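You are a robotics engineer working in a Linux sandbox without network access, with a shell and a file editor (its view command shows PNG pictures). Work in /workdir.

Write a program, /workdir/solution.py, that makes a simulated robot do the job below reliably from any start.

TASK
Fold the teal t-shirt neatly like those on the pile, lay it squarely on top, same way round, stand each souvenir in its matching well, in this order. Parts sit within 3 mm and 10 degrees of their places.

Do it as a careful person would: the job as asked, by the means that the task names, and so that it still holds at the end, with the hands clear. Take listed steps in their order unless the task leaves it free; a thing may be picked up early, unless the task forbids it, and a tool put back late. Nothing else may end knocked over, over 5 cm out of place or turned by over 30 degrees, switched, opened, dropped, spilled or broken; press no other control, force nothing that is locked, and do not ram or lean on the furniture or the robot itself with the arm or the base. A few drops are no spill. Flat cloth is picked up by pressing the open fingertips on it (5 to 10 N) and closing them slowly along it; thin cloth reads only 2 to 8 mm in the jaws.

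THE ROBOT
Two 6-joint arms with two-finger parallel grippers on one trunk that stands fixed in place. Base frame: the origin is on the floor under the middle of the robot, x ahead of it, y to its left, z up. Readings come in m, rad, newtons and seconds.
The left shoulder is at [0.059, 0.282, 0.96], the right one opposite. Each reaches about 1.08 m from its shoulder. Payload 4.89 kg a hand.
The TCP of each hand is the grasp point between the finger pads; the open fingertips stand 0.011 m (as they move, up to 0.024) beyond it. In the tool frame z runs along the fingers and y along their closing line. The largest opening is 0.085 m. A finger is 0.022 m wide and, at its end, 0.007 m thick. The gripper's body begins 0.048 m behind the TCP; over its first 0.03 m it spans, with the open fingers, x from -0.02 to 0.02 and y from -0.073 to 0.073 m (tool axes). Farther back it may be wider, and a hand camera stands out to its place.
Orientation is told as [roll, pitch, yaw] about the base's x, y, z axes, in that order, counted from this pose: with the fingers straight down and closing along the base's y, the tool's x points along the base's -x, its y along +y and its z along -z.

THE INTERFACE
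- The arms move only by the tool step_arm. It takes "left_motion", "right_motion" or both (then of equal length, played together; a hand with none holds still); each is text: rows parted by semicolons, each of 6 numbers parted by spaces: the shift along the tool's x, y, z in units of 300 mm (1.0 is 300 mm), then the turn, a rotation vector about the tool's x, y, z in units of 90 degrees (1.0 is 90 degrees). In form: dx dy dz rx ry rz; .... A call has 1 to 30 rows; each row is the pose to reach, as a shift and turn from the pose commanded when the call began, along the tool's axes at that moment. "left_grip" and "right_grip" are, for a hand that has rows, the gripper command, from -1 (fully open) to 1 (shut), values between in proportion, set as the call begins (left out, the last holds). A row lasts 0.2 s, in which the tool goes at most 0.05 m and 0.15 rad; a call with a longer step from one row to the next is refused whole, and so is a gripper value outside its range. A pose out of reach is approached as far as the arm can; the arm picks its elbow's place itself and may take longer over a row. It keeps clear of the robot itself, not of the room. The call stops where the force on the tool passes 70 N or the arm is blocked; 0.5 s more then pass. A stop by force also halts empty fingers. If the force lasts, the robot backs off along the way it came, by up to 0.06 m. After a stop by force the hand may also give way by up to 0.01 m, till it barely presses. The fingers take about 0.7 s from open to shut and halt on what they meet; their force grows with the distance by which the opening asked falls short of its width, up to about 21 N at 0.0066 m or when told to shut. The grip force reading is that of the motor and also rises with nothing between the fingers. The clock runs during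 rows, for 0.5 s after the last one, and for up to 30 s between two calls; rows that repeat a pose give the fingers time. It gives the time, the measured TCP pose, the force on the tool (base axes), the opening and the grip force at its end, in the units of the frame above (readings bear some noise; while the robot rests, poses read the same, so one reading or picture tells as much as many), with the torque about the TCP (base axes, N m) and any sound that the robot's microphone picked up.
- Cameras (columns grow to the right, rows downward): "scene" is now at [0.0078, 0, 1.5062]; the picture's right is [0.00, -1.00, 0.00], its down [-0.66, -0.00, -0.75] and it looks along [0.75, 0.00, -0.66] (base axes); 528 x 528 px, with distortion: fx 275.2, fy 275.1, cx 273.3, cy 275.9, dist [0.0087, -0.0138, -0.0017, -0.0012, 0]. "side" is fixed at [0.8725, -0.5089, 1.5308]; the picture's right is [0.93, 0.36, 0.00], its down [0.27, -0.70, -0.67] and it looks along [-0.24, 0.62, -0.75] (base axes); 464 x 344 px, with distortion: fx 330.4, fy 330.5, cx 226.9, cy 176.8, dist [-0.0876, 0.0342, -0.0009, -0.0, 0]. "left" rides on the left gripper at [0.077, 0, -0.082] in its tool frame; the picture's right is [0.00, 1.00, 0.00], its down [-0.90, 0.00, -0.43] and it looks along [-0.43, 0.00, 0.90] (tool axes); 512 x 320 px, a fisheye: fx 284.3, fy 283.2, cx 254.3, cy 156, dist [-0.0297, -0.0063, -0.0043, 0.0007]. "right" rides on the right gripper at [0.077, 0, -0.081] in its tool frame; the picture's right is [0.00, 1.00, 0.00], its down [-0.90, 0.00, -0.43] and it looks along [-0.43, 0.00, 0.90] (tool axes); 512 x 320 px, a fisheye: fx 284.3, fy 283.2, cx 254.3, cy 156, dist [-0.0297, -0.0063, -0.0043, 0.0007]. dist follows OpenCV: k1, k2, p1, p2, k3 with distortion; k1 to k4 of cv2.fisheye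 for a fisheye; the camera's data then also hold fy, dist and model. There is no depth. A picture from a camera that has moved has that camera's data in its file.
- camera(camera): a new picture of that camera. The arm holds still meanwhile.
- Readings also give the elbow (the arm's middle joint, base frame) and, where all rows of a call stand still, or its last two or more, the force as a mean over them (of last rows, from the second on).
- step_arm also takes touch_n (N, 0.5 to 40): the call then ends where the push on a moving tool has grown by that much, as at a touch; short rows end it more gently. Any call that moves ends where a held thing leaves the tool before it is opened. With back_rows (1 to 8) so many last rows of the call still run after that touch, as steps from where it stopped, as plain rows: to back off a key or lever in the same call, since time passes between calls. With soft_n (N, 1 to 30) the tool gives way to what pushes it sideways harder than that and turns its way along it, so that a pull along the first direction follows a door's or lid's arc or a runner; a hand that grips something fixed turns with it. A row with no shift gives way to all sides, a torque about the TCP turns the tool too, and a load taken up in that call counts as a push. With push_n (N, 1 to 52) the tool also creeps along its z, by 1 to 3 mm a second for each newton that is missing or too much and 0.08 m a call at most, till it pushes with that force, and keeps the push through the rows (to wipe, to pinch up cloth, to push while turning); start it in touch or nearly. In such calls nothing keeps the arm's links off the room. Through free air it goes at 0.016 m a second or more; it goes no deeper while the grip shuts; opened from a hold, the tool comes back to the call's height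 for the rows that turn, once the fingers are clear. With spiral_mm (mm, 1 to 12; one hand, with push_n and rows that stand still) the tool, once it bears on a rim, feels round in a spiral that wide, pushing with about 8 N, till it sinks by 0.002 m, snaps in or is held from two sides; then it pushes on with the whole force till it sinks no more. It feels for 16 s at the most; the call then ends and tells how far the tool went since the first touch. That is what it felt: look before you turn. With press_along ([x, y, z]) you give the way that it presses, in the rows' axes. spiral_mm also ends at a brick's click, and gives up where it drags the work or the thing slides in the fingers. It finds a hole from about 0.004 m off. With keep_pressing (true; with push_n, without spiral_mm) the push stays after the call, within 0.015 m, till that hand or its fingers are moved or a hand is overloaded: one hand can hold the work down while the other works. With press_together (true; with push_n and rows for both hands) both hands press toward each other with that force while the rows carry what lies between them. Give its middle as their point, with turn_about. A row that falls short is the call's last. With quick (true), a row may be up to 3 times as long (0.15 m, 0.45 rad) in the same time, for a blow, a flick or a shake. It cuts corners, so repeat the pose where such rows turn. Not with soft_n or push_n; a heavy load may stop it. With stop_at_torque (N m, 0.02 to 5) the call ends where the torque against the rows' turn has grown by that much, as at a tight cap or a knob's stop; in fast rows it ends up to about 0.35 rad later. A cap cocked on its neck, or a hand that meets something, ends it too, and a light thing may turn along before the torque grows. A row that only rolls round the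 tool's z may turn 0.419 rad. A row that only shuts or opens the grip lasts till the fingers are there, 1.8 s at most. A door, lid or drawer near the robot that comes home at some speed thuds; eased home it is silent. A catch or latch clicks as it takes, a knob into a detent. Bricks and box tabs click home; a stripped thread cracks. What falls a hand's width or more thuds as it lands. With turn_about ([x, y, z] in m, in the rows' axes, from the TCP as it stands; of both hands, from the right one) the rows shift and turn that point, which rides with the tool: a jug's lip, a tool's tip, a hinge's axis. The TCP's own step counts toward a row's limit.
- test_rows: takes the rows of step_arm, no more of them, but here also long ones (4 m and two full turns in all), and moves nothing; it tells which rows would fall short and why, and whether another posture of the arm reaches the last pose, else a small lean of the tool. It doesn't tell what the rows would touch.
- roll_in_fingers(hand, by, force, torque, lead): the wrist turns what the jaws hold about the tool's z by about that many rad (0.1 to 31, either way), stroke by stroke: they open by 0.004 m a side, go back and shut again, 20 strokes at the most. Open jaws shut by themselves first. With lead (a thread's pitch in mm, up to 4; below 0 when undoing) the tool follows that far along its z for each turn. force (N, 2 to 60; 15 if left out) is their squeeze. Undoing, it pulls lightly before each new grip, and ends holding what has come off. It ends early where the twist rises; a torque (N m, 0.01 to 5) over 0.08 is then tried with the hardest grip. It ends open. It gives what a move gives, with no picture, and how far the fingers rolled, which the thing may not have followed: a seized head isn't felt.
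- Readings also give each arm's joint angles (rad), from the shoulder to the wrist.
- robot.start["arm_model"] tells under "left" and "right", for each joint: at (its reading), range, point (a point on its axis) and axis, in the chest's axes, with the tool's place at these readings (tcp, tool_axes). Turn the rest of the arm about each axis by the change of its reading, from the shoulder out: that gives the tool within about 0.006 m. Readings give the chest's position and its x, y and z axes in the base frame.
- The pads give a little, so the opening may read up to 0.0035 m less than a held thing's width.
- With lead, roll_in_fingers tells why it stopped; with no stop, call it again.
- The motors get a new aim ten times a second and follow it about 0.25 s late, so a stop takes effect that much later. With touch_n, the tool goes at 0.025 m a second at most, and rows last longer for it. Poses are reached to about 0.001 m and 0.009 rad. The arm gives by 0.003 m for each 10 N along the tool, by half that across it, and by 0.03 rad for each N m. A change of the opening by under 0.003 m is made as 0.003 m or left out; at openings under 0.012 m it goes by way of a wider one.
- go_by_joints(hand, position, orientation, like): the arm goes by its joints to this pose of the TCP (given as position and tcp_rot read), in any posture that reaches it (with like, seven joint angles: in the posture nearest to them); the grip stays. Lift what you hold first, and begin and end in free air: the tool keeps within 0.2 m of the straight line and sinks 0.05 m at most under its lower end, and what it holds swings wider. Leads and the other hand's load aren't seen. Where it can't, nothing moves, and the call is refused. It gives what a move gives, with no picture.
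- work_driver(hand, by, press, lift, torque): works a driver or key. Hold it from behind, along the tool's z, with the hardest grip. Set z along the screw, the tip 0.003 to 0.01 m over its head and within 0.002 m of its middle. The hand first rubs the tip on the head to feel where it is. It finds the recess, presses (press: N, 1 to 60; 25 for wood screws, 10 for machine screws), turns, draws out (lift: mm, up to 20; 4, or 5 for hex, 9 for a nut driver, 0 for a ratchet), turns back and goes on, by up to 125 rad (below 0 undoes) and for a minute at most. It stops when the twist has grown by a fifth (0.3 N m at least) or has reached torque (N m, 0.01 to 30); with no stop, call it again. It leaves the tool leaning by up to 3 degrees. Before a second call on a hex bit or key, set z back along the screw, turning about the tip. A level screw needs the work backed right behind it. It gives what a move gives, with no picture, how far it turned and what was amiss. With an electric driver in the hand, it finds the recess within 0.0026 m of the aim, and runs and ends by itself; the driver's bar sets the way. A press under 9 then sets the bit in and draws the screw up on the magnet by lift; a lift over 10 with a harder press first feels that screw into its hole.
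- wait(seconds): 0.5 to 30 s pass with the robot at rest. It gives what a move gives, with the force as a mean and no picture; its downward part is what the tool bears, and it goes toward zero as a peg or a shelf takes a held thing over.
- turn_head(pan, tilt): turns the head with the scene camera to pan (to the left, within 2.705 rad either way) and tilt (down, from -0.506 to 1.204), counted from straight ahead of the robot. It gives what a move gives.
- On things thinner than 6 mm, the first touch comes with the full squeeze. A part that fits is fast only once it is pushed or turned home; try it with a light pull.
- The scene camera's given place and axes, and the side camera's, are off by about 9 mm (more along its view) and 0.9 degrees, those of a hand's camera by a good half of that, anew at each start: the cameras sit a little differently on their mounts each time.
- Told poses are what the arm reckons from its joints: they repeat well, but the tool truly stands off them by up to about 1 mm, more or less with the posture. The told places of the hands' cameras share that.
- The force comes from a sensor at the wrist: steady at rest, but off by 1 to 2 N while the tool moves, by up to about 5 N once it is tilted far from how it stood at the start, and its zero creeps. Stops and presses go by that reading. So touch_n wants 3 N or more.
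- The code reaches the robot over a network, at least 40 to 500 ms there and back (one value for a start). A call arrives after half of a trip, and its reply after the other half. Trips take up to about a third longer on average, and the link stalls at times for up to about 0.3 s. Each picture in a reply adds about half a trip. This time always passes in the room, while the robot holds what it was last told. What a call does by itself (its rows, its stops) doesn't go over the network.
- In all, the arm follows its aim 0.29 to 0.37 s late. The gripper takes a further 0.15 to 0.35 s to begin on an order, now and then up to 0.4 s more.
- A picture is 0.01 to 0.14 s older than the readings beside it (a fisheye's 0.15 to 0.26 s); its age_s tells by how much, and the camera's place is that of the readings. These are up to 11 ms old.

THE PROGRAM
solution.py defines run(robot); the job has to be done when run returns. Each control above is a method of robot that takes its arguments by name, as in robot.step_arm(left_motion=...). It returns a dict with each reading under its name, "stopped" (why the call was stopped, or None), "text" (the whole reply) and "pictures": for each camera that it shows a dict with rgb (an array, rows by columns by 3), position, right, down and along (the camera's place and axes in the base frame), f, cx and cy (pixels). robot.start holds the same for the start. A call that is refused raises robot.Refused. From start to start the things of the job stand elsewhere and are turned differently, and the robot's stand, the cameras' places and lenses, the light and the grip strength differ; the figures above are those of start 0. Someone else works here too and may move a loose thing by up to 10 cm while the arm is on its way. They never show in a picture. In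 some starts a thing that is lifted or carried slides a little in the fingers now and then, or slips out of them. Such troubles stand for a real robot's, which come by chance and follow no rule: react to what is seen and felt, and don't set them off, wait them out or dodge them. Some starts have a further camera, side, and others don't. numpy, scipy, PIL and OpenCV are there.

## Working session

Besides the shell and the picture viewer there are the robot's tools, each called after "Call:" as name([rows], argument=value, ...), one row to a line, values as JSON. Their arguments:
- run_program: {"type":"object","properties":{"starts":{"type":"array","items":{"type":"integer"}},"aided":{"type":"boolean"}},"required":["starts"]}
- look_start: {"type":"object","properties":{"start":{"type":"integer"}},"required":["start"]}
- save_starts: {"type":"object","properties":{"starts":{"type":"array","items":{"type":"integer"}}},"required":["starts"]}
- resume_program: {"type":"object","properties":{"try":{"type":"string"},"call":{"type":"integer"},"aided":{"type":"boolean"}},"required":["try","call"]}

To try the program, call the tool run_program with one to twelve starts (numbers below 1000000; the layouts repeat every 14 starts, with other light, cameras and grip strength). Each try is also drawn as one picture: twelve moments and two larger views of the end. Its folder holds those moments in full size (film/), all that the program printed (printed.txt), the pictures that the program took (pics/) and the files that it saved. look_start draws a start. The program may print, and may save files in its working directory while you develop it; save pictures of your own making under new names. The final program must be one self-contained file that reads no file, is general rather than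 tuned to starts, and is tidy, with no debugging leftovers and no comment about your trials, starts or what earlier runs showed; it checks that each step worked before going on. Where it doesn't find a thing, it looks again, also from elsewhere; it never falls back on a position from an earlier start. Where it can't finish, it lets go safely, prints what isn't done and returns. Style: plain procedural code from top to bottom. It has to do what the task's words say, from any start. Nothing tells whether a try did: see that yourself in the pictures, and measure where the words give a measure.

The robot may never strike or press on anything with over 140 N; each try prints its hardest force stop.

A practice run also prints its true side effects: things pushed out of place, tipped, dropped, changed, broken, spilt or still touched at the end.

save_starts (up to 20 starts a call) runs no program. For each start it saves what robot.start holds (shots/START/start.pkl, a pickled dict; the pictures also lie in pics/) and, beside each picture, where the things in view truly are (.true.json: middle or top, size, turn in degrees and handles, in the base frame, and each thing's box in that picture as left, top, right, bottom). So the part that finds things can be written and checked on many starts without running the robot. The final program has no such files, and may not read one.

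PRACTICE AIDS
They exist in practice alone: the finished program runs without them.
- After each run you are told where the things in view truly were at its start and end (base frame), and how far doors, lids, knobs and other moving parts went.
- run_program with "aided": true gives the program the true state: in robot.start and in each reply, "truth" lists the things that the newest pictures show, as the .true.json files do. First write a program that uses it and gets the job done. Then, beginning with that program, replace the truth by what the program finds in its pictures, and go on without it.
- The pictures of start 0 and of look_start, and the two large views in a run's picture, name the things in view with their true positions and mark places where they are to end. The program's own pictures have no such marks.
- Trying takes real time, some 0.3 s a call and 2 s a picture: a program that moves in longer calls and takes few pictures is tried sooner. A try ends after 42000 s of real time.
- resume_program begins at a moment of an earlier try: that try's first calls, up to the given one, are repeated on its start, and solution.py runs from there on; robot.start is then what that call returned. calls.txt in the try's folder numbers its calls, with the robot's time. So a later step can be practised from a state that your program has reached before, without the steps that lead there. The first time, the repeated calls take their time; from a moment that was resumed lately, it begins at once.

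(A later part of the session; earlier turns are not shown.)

View /workdir/v/a.png

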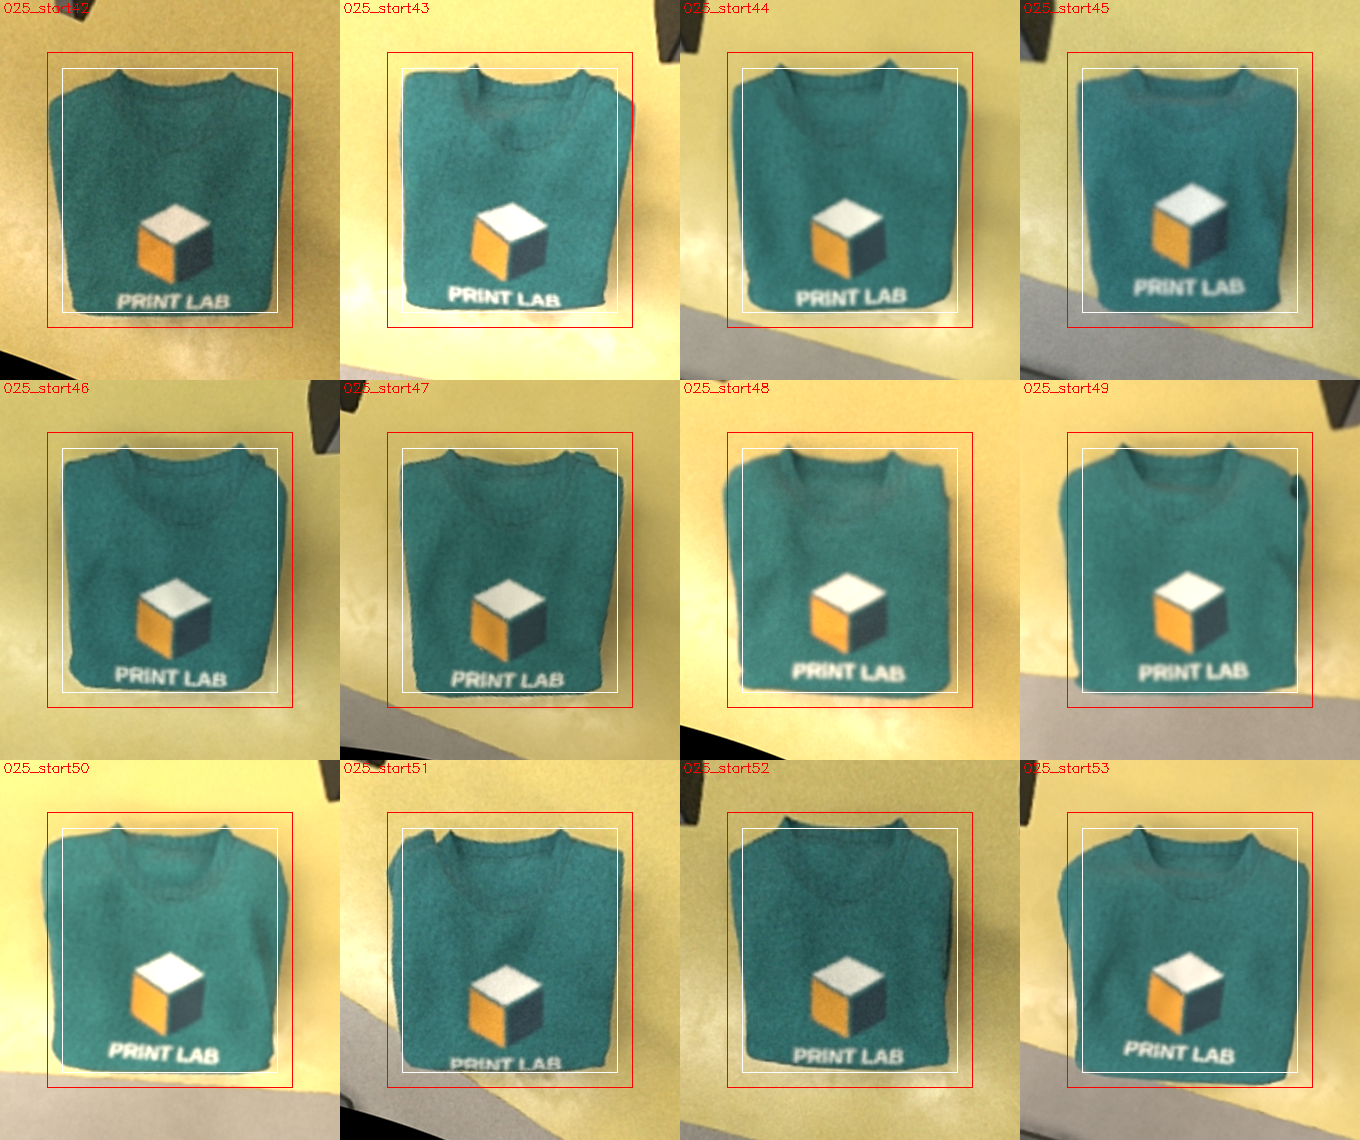

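```bash
cd /workdir; ls; wc -l src/*.py solution.py
```

```text
dev
old
pics
runs
shots
solution.py
src
start0
v
   244 src/a_base.py
   172 src/b_vision.py
   242 src/c_things.py
   426 src/d_carry.py
   115 src/e_pile.py
   287 src/f_cloth.py
   233 src/g_fold.py
   107 src/h_job.py
    50 src/z_dev.py
  1771 solution.py
  3647 total
```

```bash
cd /workdir; cat src/g_fold.py
```

```text
# ---------------------------------------------------------------- folding

# From the neck to the hem, and to the cross fold, which leaves the hem's half a little shorter so that it stays hidden.
SHIRT_LENGTH, FOLD_LINE = 0.48, 0.247
# Beyond this x a forearm comes too near the table while it turns a side in.
FARTHEST_PINCH = 1.03


def swing(start, end, rise):
    """Points that carry a flap from one place to another: up in a quarter circle, across and gently down."""
    way, rise = unit(level(end - start, 0)), min(rise, dist(start, end) / 2)
    climb = [start + (way * (1 - np.cos(angle)) + UP * np.sin(angle)) * rise for angle in np.radians([30, 60, 90])]
    return climb + [level(end - way * rise, start[2] + rise), end]


def lay_face_down(width):
    """Draw the shirt by its hem over the table's edge, so that it lies on its face, the collar toward the robot."""
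    near = state['near']
    end = min(near + SHIRT_LENGTH - 0.033, 1.057)
    haul([both(near - 0.08, height, width, 0.5, 0.6) for height in (0.53, 0.36)], settle=2)
    way = (near + 0.11, 0.3, 0.6), (end - 0.16, 0.14, 0.45), (end - 0.045, 0.03, 0.3), (end, 0.013, 0.3)
    haul([both(x, height, width, 0.5, tilt) for x, height, tilt in way], 0.2)
    release(HANDS, 0.03)


def find_neck(points, along, last=None):
    """The middle between the neck's two peaks, near its `last` place. `along` leads from there to the hem."""
    left = np.cross(UP, along)
    up, aside = points @ along, points @ left
    places = np.arange(aside.min(), aside.max(), 0.002)
    edge = np.array([up[np.abs(aside - place) < 0.002].min(initial=2.0) for place in places])
    middles = places[edge < up.min() + 0.03] if last is None else last @ left + np.arange(-0.014, 0.015, 0.002)
    offsets, fits = np.arange(-0.072, 0.073, 0.002), []
    for middle, half, slope in product(middles, (0.046, 0.051, 0.056), np.arange(-0.2, 0.21, 0.04)):
        neckline = np.interp(np.abs(offsets) - half, (-0.05, -0.02, 0, 0.013, 0.03), (0.008, 0.006, 0, 0.013, 0.022))
        rest = np.interp(middle + offsets, places, edge, 2.0, 2.0) - neckline - slope * offsets
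        fits.append((np.minimum(np.abs(rest - np.median(rest)), 0.008).mean(), middle, np.median(rest)))
    _, middle, end = min(fits)
    return along * end + left * middle


def shirt_axis(points):
    """The direction from the neck to the hem of the shirt that lies spread out."""
    far = np.percentile(points[:, 0], 99)
    rows = [points[np.abs(points[:, 0] - far + back) < 0.004] for back in np.arange(0.05, 0.23, 0.02)]
    middles = [vec(row[:, 0].mean(), (row[:, 1].min() + row[:, 1].max()) / 2, 0) for row in rows if len(row)]
    return unit(vec(1, np.polyfit(*np.array(middles + [find_neck(points, AHEAD)] * 3).T[:2], 1)[0], 0))


def turn_in(spots, ends, outwards, gap):
    """Pinch one side of the shirt at spots (hand -> place) and swing it inward to the given ends."""
    side = np.sign(outwards[1])
    poses = {hand: pinch_pose(hand, spot, heading(-side * 0.55), gap, 0.4) if SIDE[hand] == side
             else pinch_pose(hand, spot, heading(side * 0.7), gap, 0.56) for hand, spot in spots.items()}
    if len(spots) == 1:
        make_way(*spots)
    # The hand from the other side comes in low, under its partner's forearm.
    hover({hand: (p + (UP * 0.035 - outwards * 0.18) * (SIDE[hand] != side), axes)
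           for hand, (p, axes) in poses.items()}, gap)
    move({hand: (p + UP * 0.04, axes) for hand, (p, axes) in poses.items()}, settle=2)
    missed = pinch(poses)
    if not missed:
        steps = [{} for _ in range(5)]
        for hand, spot in spots.items():
            way = swing(level(spot, TABLE + 0.004), level(ends[hand], TABLE + 0.016), 0.06)
            for step, tip, share in zip(steps, way, (0.4, 0.8, 1, 1, 1)):
                lean = spin(np.cross(UP, outwards) * 0.25 * share * (SIDE[hand] == side))
                step[hand] = tipped(hand, tip, lean @ poses[hand][1])
        haul(steps, 0.15)
    release(spots, 0.03)
    for hand in spots:
        if SIDE[hand] != side:
            move({hand: (vec(0.74, MIDDLE - side * 0.15, 0.9), aim(hand)[1])}, 0.35)
    return not missed


def fold_side(points, neck, along, hand, bite, gap):
    """Turn one side of the shirt in: that side's hand takes the hem's corner, the other one the sleeve."""
    outwards = np.cross(UP, along) * SIDE[hand]
    up, out = (points - neck) @ along, (points - neck) @ outwards
    tip, inward = corner(points[up < 0.27], outwards)
    spots = {OTHER[hand]: tip + inward * (bite + 0.006)}
    if out[up > 0.33].max() > 0.125:
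        hem = up[out > out[up > up.max() - 0.08].max() - 0.04].max()
        height = min(hem - 0.035, (FARTHEST_PINCH - neck[0]) / along[0])
        spots[hand] = neck + along * height + outwards * (out[np.abs(up - height) < 0.01].max() - bite)
    ends = {}
    for holder, spot in spots.items():
        far = (spot - neck) @ outwards
        line, pull = (0.103 - bite, 0) if holder == hand else (0.12 + 0.15 * max(far - 0.2, 0) - bite / 2, 0.015)
        ends[holder] = spot - outwards * 2 * (far - line) - along * pull
    log('side', hand, {h: np.round([(s - neck) @ along, (s - neck) @ outwards, (ends[h] - neck) @ outwards], 3).tolist() for h, s in spots.items()})  #D
    return turn_in(spots, ends, outwards, gap)


def lies_spread(points):
    """Whether the shirt lies at its full size, with neither shoulder tucked under."""
    along = shirt_axis(points)
    up, aside = (points - find_neck(points, along)).dot(np.c_[along, np.cross(UP, along)]).T
    shoulders = aside[up < 0.1]
    log('spread?', up.max(), len(points) * 4e-6, shoulders.min(), shoulders.max())  #D
    return up.max() > 0.42 and len(points) * 0.002 ** 2 > 0.135 and min(-shoulders.min(), shoulders.max()) > 0.16


def fold_sides(points):
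    """Turn the sides in till the shirt is a strip. Returns the places that it covers, its neck and its axis."""
    along, neck, bite, gap = shirt_axis(points), None, 0.003, 0.03
    for turns in range(5):
        neck = find_neck(points, along, neck)
        up, aside = (points - neck) @ along, (points - neck) @ np.cross(UP, along)  #D
        log('frame', neck, along, 'length', up.max(), 'widths', [[int(1000 * f(aside[np.abs(up - u) < 0.005], initial=0)) for f in (np.min, np.max)] for u in (0.06, 0.14, 0.22, 0.3, 0.37)])  #D
        aside = (points - neck) @ np.cross(UP, along)
        if np.abs(aside).max() < 0.135 or turns == 4:
            break
        if not fold_side(points, neck, along, max(HANDS, key=lambda hand: (aside * SIDE[hand]).max()), bite, gap):
            bite, gap = bite + 0.004, gap + 0.006
        points, _ = find_shirt(z=TABLE + 0.008)
    return points, neck, along


def fold_half(points, neck, along):
    """Bring the strip's hem over to the collar."""
    left = np.cross(UP, along)
    up, aside = (points - neck) @ along, (points - neck) @ left
    height = min(np.percentile(up, 99.5) - 0.028, (1.015 - neck[0]) / along[0])
    row = aside[np.abs(up - height) < 0.01]
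    spots = {hand: neck + along * height + left * SIDE[hand] * ((row * SIDE[hand]).max() - 0.02) for hand in HANDS}
    yaws = {hand: -SIDE[hand] * np.interp(spot[0], (0.97, 1.015), (1.25, 0.9)) for hand, spot in spots.items()}
    poses = {hand: pinch_pose(hand, spot, heading(yaws[hand]), 0.042, 0.4) for hand, spot in spots.items()}
    log('half', neck, along, 'length', up.max(), height, row.min(), row.max(), [pose[1][:, 2].round(2).tolist() for pose in poses.values()])  #D
    pinch_at(poses, 0.042)
    shift = -along * 2 * (height - FOLD_LINE) - left * (row.max() + row.min()) / 2
    ways = {hand: swing(level(spot, TABLE + 0.008), level(spot + shift, TABLE + 0.03), 0.14)
            for hand, spot in spots.items()}
    haul([{hand: tipped(hand, ways[hand][k], poses[hand][1]) for hand in HANDS} for k in range(5)], 0.16)
    release(HANDS, 0.03)


def packet_fold(points):
    """The middle of the packet's fold, which is its far edge, the yaw square to it, and the packet's width there."""
    ys = np.median(points[:, 1]) + np.linspace(-0.07, 0.07, 15)
    edge = np.array([(y, points[np.abs(points[:, 1] - y) < 0.003, 0].max()) for y in ys])
    ahead = heading(-np.arctan(np.polyfit(*edge.T, 1)[0]))
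    far, left = np.mean(edge @ ahead[1::-1]), np.cross(UP, ahead)
    right_end, left_end = np.percentile((points @ left)[points @ ahead > far - 0.04], (0.5, 99.5))
    return ahead * far + left * (left_end + right_end) / 2, bearing(ahead), left_end - right_end


def is_neat(points):
    """Whether the packet is square and of the size of those on the pile."""
    _, yaw, at_fold = packet_fold(points)
    length, width, _ = np.ptp(points @ spin(UP * yaw), axis=0)
    filled = len(points) * 0.002 ** 2 / (length * width)
    log('neat?', at_fold, length, width, filled)  #D
    return at_fold > 0.17 and 0.185 < width < 0.245 and 0.19 < length < 0.26 and filled > 0.81


def holding_fold(middle, yaw, tilt, half, gap=0.0):
    """Poses of both hands at the ends of the packet's fold."""
    turn = spin(UP * yaw) @ spin(-LEFT * tilt)
    return {hand: tips_at(middle + heading(yaw + np.pi / 2) * side * half, turn @ down(-side * np.pi / 2, 0.3), gap)
            for hand, side in SIDE.items()}


def over_pile(pile, half, *way):
    """Steps of both hands with the fold, given as distance ahead of the pile's middle, height over it and tilt."""
    return [holding_fold(placed(vec(ahead, 0.005, height), pile, PILE_TOP), pile[2], tilt, half)
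            for ahead, height, tilt in way]


# The fold's way while the hanging packet is laid down, its collar end first.
LAYING = ((0.0, 0.26, 0.7), (0.135, 0.26, 1.1), (0.135, 0.21, 1.1), (0.03, 0.125, 0.95), (-0.062, 0.035, 0.85),
          (-0.092, 0.015, 0.85))


def ready_for_packet(pile):
    """Whether the pile at (x, y, yaw) lies on the table, clear of the packet and within reach of both hands."""
    corners = placed(block(0.225, 0.206, 0), pile, 0)
    return (corners[:, 0].min() > state['near'] - 0.03 and corners[:, 1].max() < state['border']
            and all(reachable(hand, *step[hand], 0.809) for step in over_pile(pile, 0.085, *LAYING) for hand in HANDS))


def fetch_pile():
    """Push the pile to where both hands reach it."""
    state.setdefault('home', look_at_pile())
    for _ in range(5):
        here = state['pile']
        if ready_for_packet(here):
            return
        goals = [vec(x, state['border'] - gap - 0.1125 * np.sin(yaw) - 0.103 * np.cos(yaw), yaw)
                 for x, gap, yaw in product(np.arange(0.7, 0.87, 0.02), (0.022, 0.04), np.arange(0.0, 0.6, 0.1))]
        slacks = vec(0.012, -0.01, 0), vec(-0.025, 0.008, 0.13)
        goals = [goal for goal in goals if all(ready_for_packet(goal + slack) for slack in slacks)]
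        if not goals:
            break
        shove_pile(sorted(goals, key=lambda goal: abs(wrap(bearing(goal - here) - (goal[2] + here[2] + np.pi) / 2))
                          + 0.08 * abs(goal[2] - here[2]) / dist(goal, here))[:12])
    raise Setback('cannot bring the pile within reach')


def lay_on_pile(points):
    """Take the packet by the ends of its fold and lay it on the pile, collar side up."""
    fold, yaw, width = packet_fold(points)
    log('packet', fold, yaw, width, 'neck', spin(-UP * yaw) @ (find_neck(points, heading(yaw)) - fold))  #D
    half, back = min(width / 2 - 0.02, 0.1), -heading(yaw)
    poses = holding_fold(level(fold + back * 0.006, TABLE + 0.004), yaw, 0, half, 0.055)
    pinch_at(poses, 0.055)
    haul([holding_fold(level(fold + back * way, TABLE + height), yaw, 0, half)
          for way, height in ((0.02, 0.08), (0.08, 0.2), (0.1, 0.28))], 0.15)
    pile = state['pile'] - heading(state['pile'][2]) * np.clip(np.ptp(points @ back) - 0.206, -0.01, 0.04) / 2
    steps = over_pile(pile, half, *LAYING)
    haul(steps[:2], 0.15, settle=5)
    state['top'] = PILE_TOP + 0.025
    haul(steps[2:], 0.12)
    grip({hand: 0.03 for hand in HANDS}, 2)
    steps = over_pile(pile, half, (-0.132, 0.025, 0.85)) + over_pile(pile, half + 0.05, (-0.152, 0.1, 0.6))
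    move({hand: [step[hand] for step in steps] for hand in HANDS}, 0.12)


def lies_squarely(picture, pile):
    """Whether nothing hangs out over the pile at (x, y, yaw), and the print shows in its place on top."""
    box, z, axes = square_round(pile, 0.22), PILE_TOP + 0.015, spin(UP * pile[2])[:2, :2]
    beyond = np.abs((cloth_points([picture], box, z)[:, :2] - pile[:2]) @ axes).max(axis=0) - np.array(FOLDED) / 2
    red, places = top_view(picture, picture['rgb'][..., 0], box, 0.002, z)
    places = (places[..., :2] - pile[:2]) @ axes
    red *= (np.abs(places) < (0.1, 0.07)).all(axis=-1)
    for emblem in blobs(morph(red > 0.55 * np.percentile(red, 99.5), cv2.MORPH_OPEN, 5), 250)[:1]:
        along, across = (places[emblem].min(axis=0) + places[emblem].max(axis=0)) / 2
        log('square?', beyond, along, across, emblem.sum())  #D
        return beyond.max() < 0.015 and emblem.sum() < 1500 and -0.07 < along < -0.01 and abs(across) < 0.02
    return False
```

```bash
cd /workdir; cat src/h_job.py; cat src/f_cloth.py
```

```text
# ---------------------------------------------------------------- the job

def get_ready():
    """Measure the hand cameras, the table and all that is on it."""
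    move({hand: (vec(0.66, 0.3 * SIDE[hand], 1.08), down(0, 0.5)) for hand in HANDS}, 0.35, 1.3,
         {hand: WIDE for hand in HANDS}, settle=2)
    first = {hand: photo(hand) for hand in HANDS}
    state['mount'] = {hand: mount_error(first[hand], opening(hand))[0] for hand in HANDS}
    state['left'] = table_reach(remounted(first['left'], state['mount']['left']), (0.8, 1.0, 0.1, 0.85), LEFT)
    points, pictures = find_shirt(y=-0.1)
    state['near'] = -table_reach(pictures[0], (0.45, 0.8, -0.2, 0.2), -AHEAD)
    state['heap'] = np.unique(np.round(points[:, :2] / 0.016), axis=0) * 0.016
    log('table', state['near'], state['left'])  #D
    survey([*SOUVENIRS, 'stand'])
    state['stand_home'] = state['stand']


def clear_table():
    """Make room for the shirt: the souvenirs and the stand go to the left."""
    goal = vec(0.93, max(0.355, state['stand'][1]), state['stand'][2])
    clear_lane(goal, 0.29)
    slide_stand(goal, 0.02)
    state['heap'] = []


def fold_and_pile(last_try):
    """Open the shirt out, fold it and lay it on the pile. On the last try it goes there even if it is not neat."""
    tag('rope')  #D
    width = take_hem(spread_out())
    tag('laydown')  #D
    lay_face_down(width)
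    tag('sides')  #D
    points, _ = find_shirt()
    if not lies_spread(points) and not last_try:
        raise Setback('the shirt does not lie flat')
    strip = fold_sides(points)
    tag('half')  #D
    fold_half(*strip)
    points, _ = find_shirt(x=0.72, z=TABLE + 0.012)
    neat = is_neat(points)
    if neat or last_try:
        state['border'] = points[:, 1].min() - 0.01
        tag('fetch')  #D
        fetch_pile()
        tag('lay')  #D
        lay_on_pile(points)
        tag('result')  #D
        views('result')  #D
        if not lies_squarely(view_of_pile(state['pile']), state['pile']):
            raise Setback('the shirt does not lie squarely on the pile')
    if not neat:
        raise Setback('the shirt is not folded neatly')


def trouble_with(step, *arguments):
    """Do a step. Returns why it failed, or None."""
    try:
        step(*arguments)
    except (Setback, state['robot'].Refused) as trouble:
        log('TROUBLE', traceback.format_exc()); print(DEV['tag'], trouble); views('trouble')  #D
        return str(trouble)
    except (ValueError, IndexError):
        log('TROUBLE', traceback.format_exc()); print(DEV['tag'], 'value error'); views('trouble')  #D
        return 'what the cameras show cannot be measured'
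    return None


def do_shirt():
    """Fold the shirt onto the pile, starting over after a setback as long as it is not on the pile."""
    clear_table()
    for last_try in (False, False, True):
        trouble = trouble_with(fold_and_pile, last_try)
        if not trouble:
            return
        put_down()
        if state['top'] > PILE_TOP:
            break
        if 'home' in state:
            return_pile()
    raise Setback(trouble)


def run(robot):
    """Do the job, and print what could not be done."""
    state.update(robot=robot, reading=robot.start, mount={}, table_colour={}, seated=[], heap=[], top=PILE_TOP)
    state['aim'] = {hand: measured(hand) for hand in HANDS}
    tag('ready')  #D
    trouble = trouble_with(get_ready)
    if trouble:
        print('Not done: the shirt and the souvenirs;', trouble)
        return
    tag('clear')  #D
    troubles = {'the shirt': trouble_with(do_shirt)}
    if 'home' in state:
        tag('return')  #D
        troubles['the pile'] = trouble_with(return_pile)
    tag('stand')  #D
    troubles['the stand'] = trouble_with(slide_stand, state['stand_home'], 0.006)
    for name in SOUVENIRS:
        tag('seat-' + name)  #D
        troubles['the ' + name] = trouble_with(seat, name)
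    travel({hand: rest_pose(hand) for hand in HANDS}, 0.9, {hand: WIDE for hand in HANDS})
    for what, trouble in troubles.items():
        if trouble:
            print('Not done:', what + ';', trouble)

# ---------------------------------------------------------------- seeing and holding cloth

MIDDLE = -0.02
WORK_AREA, HEAP_AREA = (0.46, 1.16, -0.34, 0.4), (0.5, 1.16, -0.4, 0.4)


def cloth_points(pictures, box=WORK_AREA, z=TABLE + 0.003):
    """The places that the shirt covers, each judged by the picture that sees it best."""
    votes = 0
    for picture in pictures:
        bare = (np.abs(picture['red']) < 0.15) & (np.abs(picture['blue']) < 0.25) & (picture['light'] > -1.0)
        view, places = top_view(picture, teal(picture) - 1.0 * bare, box, 0.002, z)
        votes = votes + view / np.linalg.norm(places - picture['position'], axis=-1) ** 6
    patches = blobs(morph(morph(votes > 0, cv2.MORPH_CLOSE, 3), cv2.MORPH_OPEN, 3), 100)
    return places[binary_fill_holes(patches[0])] * [1, 1, 0] if patches else np.zeros((0, 3))


def find_shirt(x=0.78, y=MIDDLE, box=WORK_AREA, z=TABLE + 0.003):
    """Look with both hands from above a place, or else from beside it. Returns the shirt's places and the pictures."""
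    for middle in (y, y + 0.15, y - 0.15):
        travel({hand: within_reach(hand, (vec(x, middle + side * 0.15, 1.07), down(-side * np.pi / 2, -0.08)))
                for hand, side in SIDE.items()}, settle=2)
        pictures = [photo(hand) for hand in HANDS]
        points = cloth_points(pictures, box, z)
        if len(points):
            return points, pictures
    raise Setback('cannot find the shirt')


def corner(points, way):
    """The cloth's farthest tip along a direction, and the direction from there into the cloth."""
    apart = np.linalg.norm(points - points[np.argmax(points @ way)], axis=1)
    tip = points[(apart < 0.015) & (points @ way > (points @ way).max() - 0.002)].mean(axis=0)
    return tip, unit(points[apart < 0.045].mean(axis=0) - tip)


def holds(hand):
    """Whether there is cloth between the shut fingers."""
    return 0.0008 < opening(hand) < 0.02


def tips(hand):
    """Where the hand's fingertips are when shut."""
    p, axes = aim(hand)
    return p + axes[:, 2] * tip_depth(0)


def pinch_pose(hand, spot, across, gap, least=0.0):
    """The pose with the open fingertips on a spot, closing across a direction as nearly as the arm's reach allows."""
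    out = outward(hand, spot)
    for share, tilt in product((1, 0.7, 0.4, 0), np.arange(least, 0.9, 0.04)):
        yaw = out + wrap(bearing(across) - out, np.pi) * share
        tip = level(spot, TABLE + 0.011 * np.sin(tilt)) + heading(yaw) * min(0.03 * tilt, 0.007)
        p, axes = tips_at(tip, down(yaw, tilt), gap)
        if reachable(hand, p, axes) and reachable(hand, p + UP * 0.04, axes):
            return p, axes
    raise Setback('the shirt is out of reach')


def hover(poses, gap):
    """Take the hands to just above their poses, with the fingers open by `gap`."""
    above = {hand: (p + UP * 0.04, axes) for hand, (p, axes) in poses.items()}
    if not travel(above, 0.85, {hand: gap for hand in poses}, settle=2):
        raise Setback('the arms were held up')


def pinch(poses):
    """From just above, press the open fingertips on the cloth, close them and lift. Returns the hands that missed."""
    free = {hand: force(hand)[2] for hand in poses}
    move({hand: [(p + UP * z, axes) for z in (0.012, 0.004, -0.0007)] for hand, (p, axes) in poses.items()},
         0.15, settle=1)
    for _ in range(4):
        push = {hand: force(hand)[2] - free[hand] for hand in poses}
        log('press', np.array(list(push.values())), np.array([1000 * (aim(h)[0][2] - poses[h][0][2]) for h in push]))  #D
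        if all(5 < value < 11 for value in push.values()):
            break
        move({hand: (aim(hand)[0] + UP * (push[hand] - 7.5) * 0.00035, aim(hand)[1]) for hand in poses}, settle=1)
    for rows in (3, 2, 2):
        grip({hand: 0.0 for hand in poses}, rows)
        log('closed', {h: (opening(h), float(force(h)[2]), state['reading'][h + '_gripper_force']) for h in poses})  #D
        if all(opening(hand) < 0.007 for hand in poses):
            break
    move({hand: (aim(hand)[0] + UP * 0.015, aim(hand)[1]) for hand in poses}, 0.1)
    log('lifted', {h: opening(h) for h in poses})  #D
    return [hand for hand in poses if not holds(hand)]


def pinch_at(poses, gap):
    """Pinch the cloth at these poses; a hand that misses tries again."""
    for _ in range(3):
        hover(poses, gap)
        poses = {hand: poses[hand] for hand in pinch(poses)}
        if not poses:
            return
    raise Setback('cannot pinch the shirt')


def pinch_corners(corners, bite, gap):
    """Pinch tips of the cloth (hand -> tip and inward direction), each after a look from close by."""
    def pose(hand, depth):
        tip, inward = corners[hand]
        return pinch_pose(hand, tip + inward * depth, inward, gap)

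    corners, misses = dict(corners), 0
    for _ in range(4):
        hover({hand: pose(hand, bite) for hand in corners}, gap)
        moved = False
        for hand, (tip, inward) in corners.items():
            points = cloth_points([photo(hand)], square_round(tip, 0.07))
            if not len(points):
                raise Setback('the shirt is no longer where it was')
            corners[hand] = corner(points, -inward)[0], inward
            moved |= dist(corners[hand][0], tip) > 0.04
            log('corner', hand, tip, corners[hand][0], inward); true_corner(corners[hand][0])  #D
        if not moved:
            missed = pinch({hand: pose(hand, bite + 0.005 * misses) for hand in corners})
            if not missed:
                return
            corners, misses = {hand: corners[hand] for hand in missed}, misses + 1
    raise Setback('cannot pinch the shirt')


def tipped(hand, tip, axes):
    """The pose with the shut fingertips at a place, tilted away from the arm's base as far as the reach needs."""
    for _ in range(20):
        if posture(hand, *tips_at(tip, axes))[0] > 0.803:
            axes = spin(heading(outward(hand, tip) - np.pi / 2) * 0.03) @ axes
    return tips_at(tip, axes)


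def held_at(hand, tip, yaw, tilt):
    """The pose with the shut fingertips at a place, tilted at least so far and as far as the reach needs."""
    while tilt < 1.3 and posture(hand, *tips_at(tip, down(yaw, tilt)))[0] > 0.803:
        tilt += 0.03
    return tips_at(tip, down(yaw, tilt))


def both(x, height, width, inward, tilt, y=MIDDLE):
    """Poses of both hands abreast, turned toward each other."""
    return {hand: held_at(hand, vec(x, y + SIDE[hand] * width / 2, TABLE + height), -SIDE[hand] * inward, tilt)
            for hand in HANDS}


def haul(steps, speed=0.22, settle=0):
    """Move hands that hold cloth through steps (hand -> pose), and check that they still hold it."""
    done = move({hand: [step[hand] for step in steps] for hand in steps[0]}, speed, 0.7, settle=settle)
    if not all(holds(hand) for hand in steps[0]):
        raise Setback('the shirt slipped out')
    if not done:
        raise Setback('the arms were held up')


def release(hands, gap=0.04):
    """Open the fingers and lift them off the cloth."""
    grip({hand: gap for hand in hands}, 2)
    move({hand: (aim(hand)[0] + UP * 0.03 - aim(hand)[1][:, 2] * 0.03, aim(hand)[1]) for hand in hands}, 0.15)


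def draw_taut(x, height, least, most, inward, tilt):
    """Hold the shirt up and draw the hands apart till it pulls. Returns a width with a little slack."""
    haul([both(x, height, least, inward, tilt)], settle=2)
    log('before taut', least, force('left'), force('right'))  #D
    move(both(x, height, most, inward, tilt), 0.025, touch_n=3)
    log('taut', dist(tips('left'), tips('right')), force('left'), force('right'), opening('left'), opening('right'))  #D
    return dist(tips('left'), tips('right')) - 0.012


def lay_away(length, end, width, inward):
    """Lay the shirt, hanging so long, on the table while the hands move away to x = end."""
    start = end - length - 0.03
    haul([both(start, length + 0.04, width, inward, 0.6)], settle=3)
    haul([both(start + length * share, length * (1 - share) + 0.03, width, inward, 0.6 - 0.3 * share)
          for share in (0, 0.5, 0.8, 1)] + [both(end, 0.014, width, inward, 0.3)], 0.2)


# ---------------------------------------------------------------- opening the shirt out

def pick_up(side):
    """Pinch with the right hand the shirt's outermost tip on this side, or else another one that it reaches."""
    points, _ = find_shirt(y=-0.1, box=HEAP_AREA)
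    for way in side * np.radians([90, 135, 180, -135, -90]):
        tip, inward = corner(points, heading(way))
        if dist(tip, arm_base('right')) < 1.0 and tip[0] > state['near'] + 0.02:
            make_way('right')
            pinch_corners({'right': (tip, inward)}, 0.02, 0.045)
            return
    raise Setback('the shirt is out of reach')


def string_out(side):
    """Hang the shirt up by its tip on this side and lay it from right to left like a rope. Returns its two ends."""
    pick_up(side)
    lift = held_at('right', level(tips('right'), TABLE + 0.25), 0.6, 0.5)
    haul([{'right': lift}, {'right': held_at('right', vec(0.78, -0.29, TABLE + 0.62), 0.6, 0.9)}], 0.24, settle=4)
    rope = [(vec(0.78, -0.29, 0.57), 0.9), (vec(0.81, -0.03, 0.3), 0.7),
            (vec(0.83, 0.22, 0.04), 0.4), (vec(0.83, 0.25, 0.014), 0.4)]
    haul([{'right': held_at('right', tip + UP * TABLE, 0.7, tilt)} for tip, tilt in rope], 0.24)
    release(['right'])
    travel({'right': (vec(0.78, MIDDLE - 0.15, 1.07), down(1.2))})
    points, _ = find_shirt()
    return {'left': corner(points, LEFT), 'right': corner(points, heading(-1.15))}


def near_corners(points):
    """The cloth's left and right corners on the robot's side."""
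    return {hand: corner(points, unit(LEFT * SIDE[hand] - AHEAD)) for hand in HANDS}


def shows_hem(points):
    """Whether the cloth ends toward the robot in a straight edge between two square corners, as wide as the hem."""
    left, right = (tip for tip, _ in near_corners(points).values())
    across, half = unit(left - right), dist(left, right) / 2
    aside, inward = np.abs((points - (left + right) / 2) @ across), (points - left) @ np.cross(across, UP)
    band = inward < 0.13
    inside = band & (inward > -0.02) & (aside < half + 0.035)
    filled, stray = (inside & (aside < half)).sum() * 0.002 ** 2 / (0.26 * half), (band & ~inside).sum() * 0.002 ** 2
    log('hem?', 2 * half, filled, stray * 1e4)  #D
    return 0.14 < half < 0.185 and filled > 0.9 and stray < 0.0009


def shows_print(pictures, corners):
    """Whether the shirt, spread out with its hem at these corners, lies face up."""
    left, right = (tip for tip, _ in corners.values())
    across = unit(left - right)
    aside, inward = np.mgrid[-0.08:0.08:0.002, 0.19:0.33:0.002][..., None]
    places = level((left + right) / 2, TABLE + 0.004) + aside * across + inward * np.cross(across, UP)
    for picture in pictures:
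        pixels = project(picture, places)
        red = sample(picture['rgb'][..., 0], pixels)
        if np.mean((red > 2.2 * np.median(red) + 20) & (sample(picture['blue'], pixels) > 0.2)) > 0.006:
            return True
    return False


def spread_out():
    """Lay the shirt out by two tips, again and again, till it lies face up with its hem toward the robot.

    Returns the corners of the hem.
    """
    corners = string_out(SIDE['left'])
    for turn in range(5):
        apart = dist(corners['left'][0], corners['right'][0])
        log('tips', apart)  #D
        pinch_corners(corners, 0.009, 0.034)
        width = draw_taut(0.78, 0.39, min(apart, 0.53) - 0.03, 0.58, 1.0, 0.5)
        if width < 0.42:
            break
        DEV['tag'] = 'spread'  #D
        lay_away(0.35, state['near'] + 0.41, width, 0.6)
        release(HANDS)
        points, pictures = find_shirt()
        corners = near_corners(points)
        if not shows_hem(points):
            # The next tips are the two outermost ones or, in turn, a near corner and the tip across from it.
            nearer = max(HANDS, key=lambda hand: (corners[hand][0] - LEFT * MIDDLE) @ (LEFT * SIDE[hand] - AHEAD))
            corners.update({hand: corner(points, LEFT * SIDE[hand])
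                            for hand in HANDS if hand != nearer or turn % 2 == 0})
        elif shows_print(pictures, corners):
            return corners
        else:
            # Strung out by its other sleeve, it comes to lie the other way up.
            corners = string_out(SIDE['right'])
    raise Setback('the shirt stays tangled')


def take_hem(corners):
    """Hold the shirt up by the corners of its hem. Returns how far apart the hands are."""
    apart = dist(corners['left'][0], corners['right'][0])
    DEV['tag'] = 'hem'  #D
    pinch_corners(corners, 0.005, 0.03)
    haul([both(0.76, 0.25, apart - 0.035, 0.7, 0.4)])
    return draw_taut(0.7, 0.53, apart - 0.035, 0.36, 0.7, 0.7)


def put_down():
    """Lower whatever the hands hold onto the middle of the table, clear of the pile, and let go."""
    hands = [hand for hand in HANDS if holds(hand)]
    width = min(dist(tips('left'), tips('right')), 0.26) * (len(hands) == 2)
    steps = [both(0.8, height, width, 0.6, 0.6, MIDDLE + 0.09 * ('home' in state)) for height in (0.42, 0.05)]
    if len(hands) == 1:
        make_way(*hands)
    if hands:
        lift = {hand: held_at(hand, level(tips(hand), TABLE + 0.42), -SIDE[hand] * 0.6, 0.6) for hand in hands}
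        move({hand: [step[hand] for step in [lift] + steps] for hand in hands})
        state['top'] = PILE_TOP
    release(HANDS)
```

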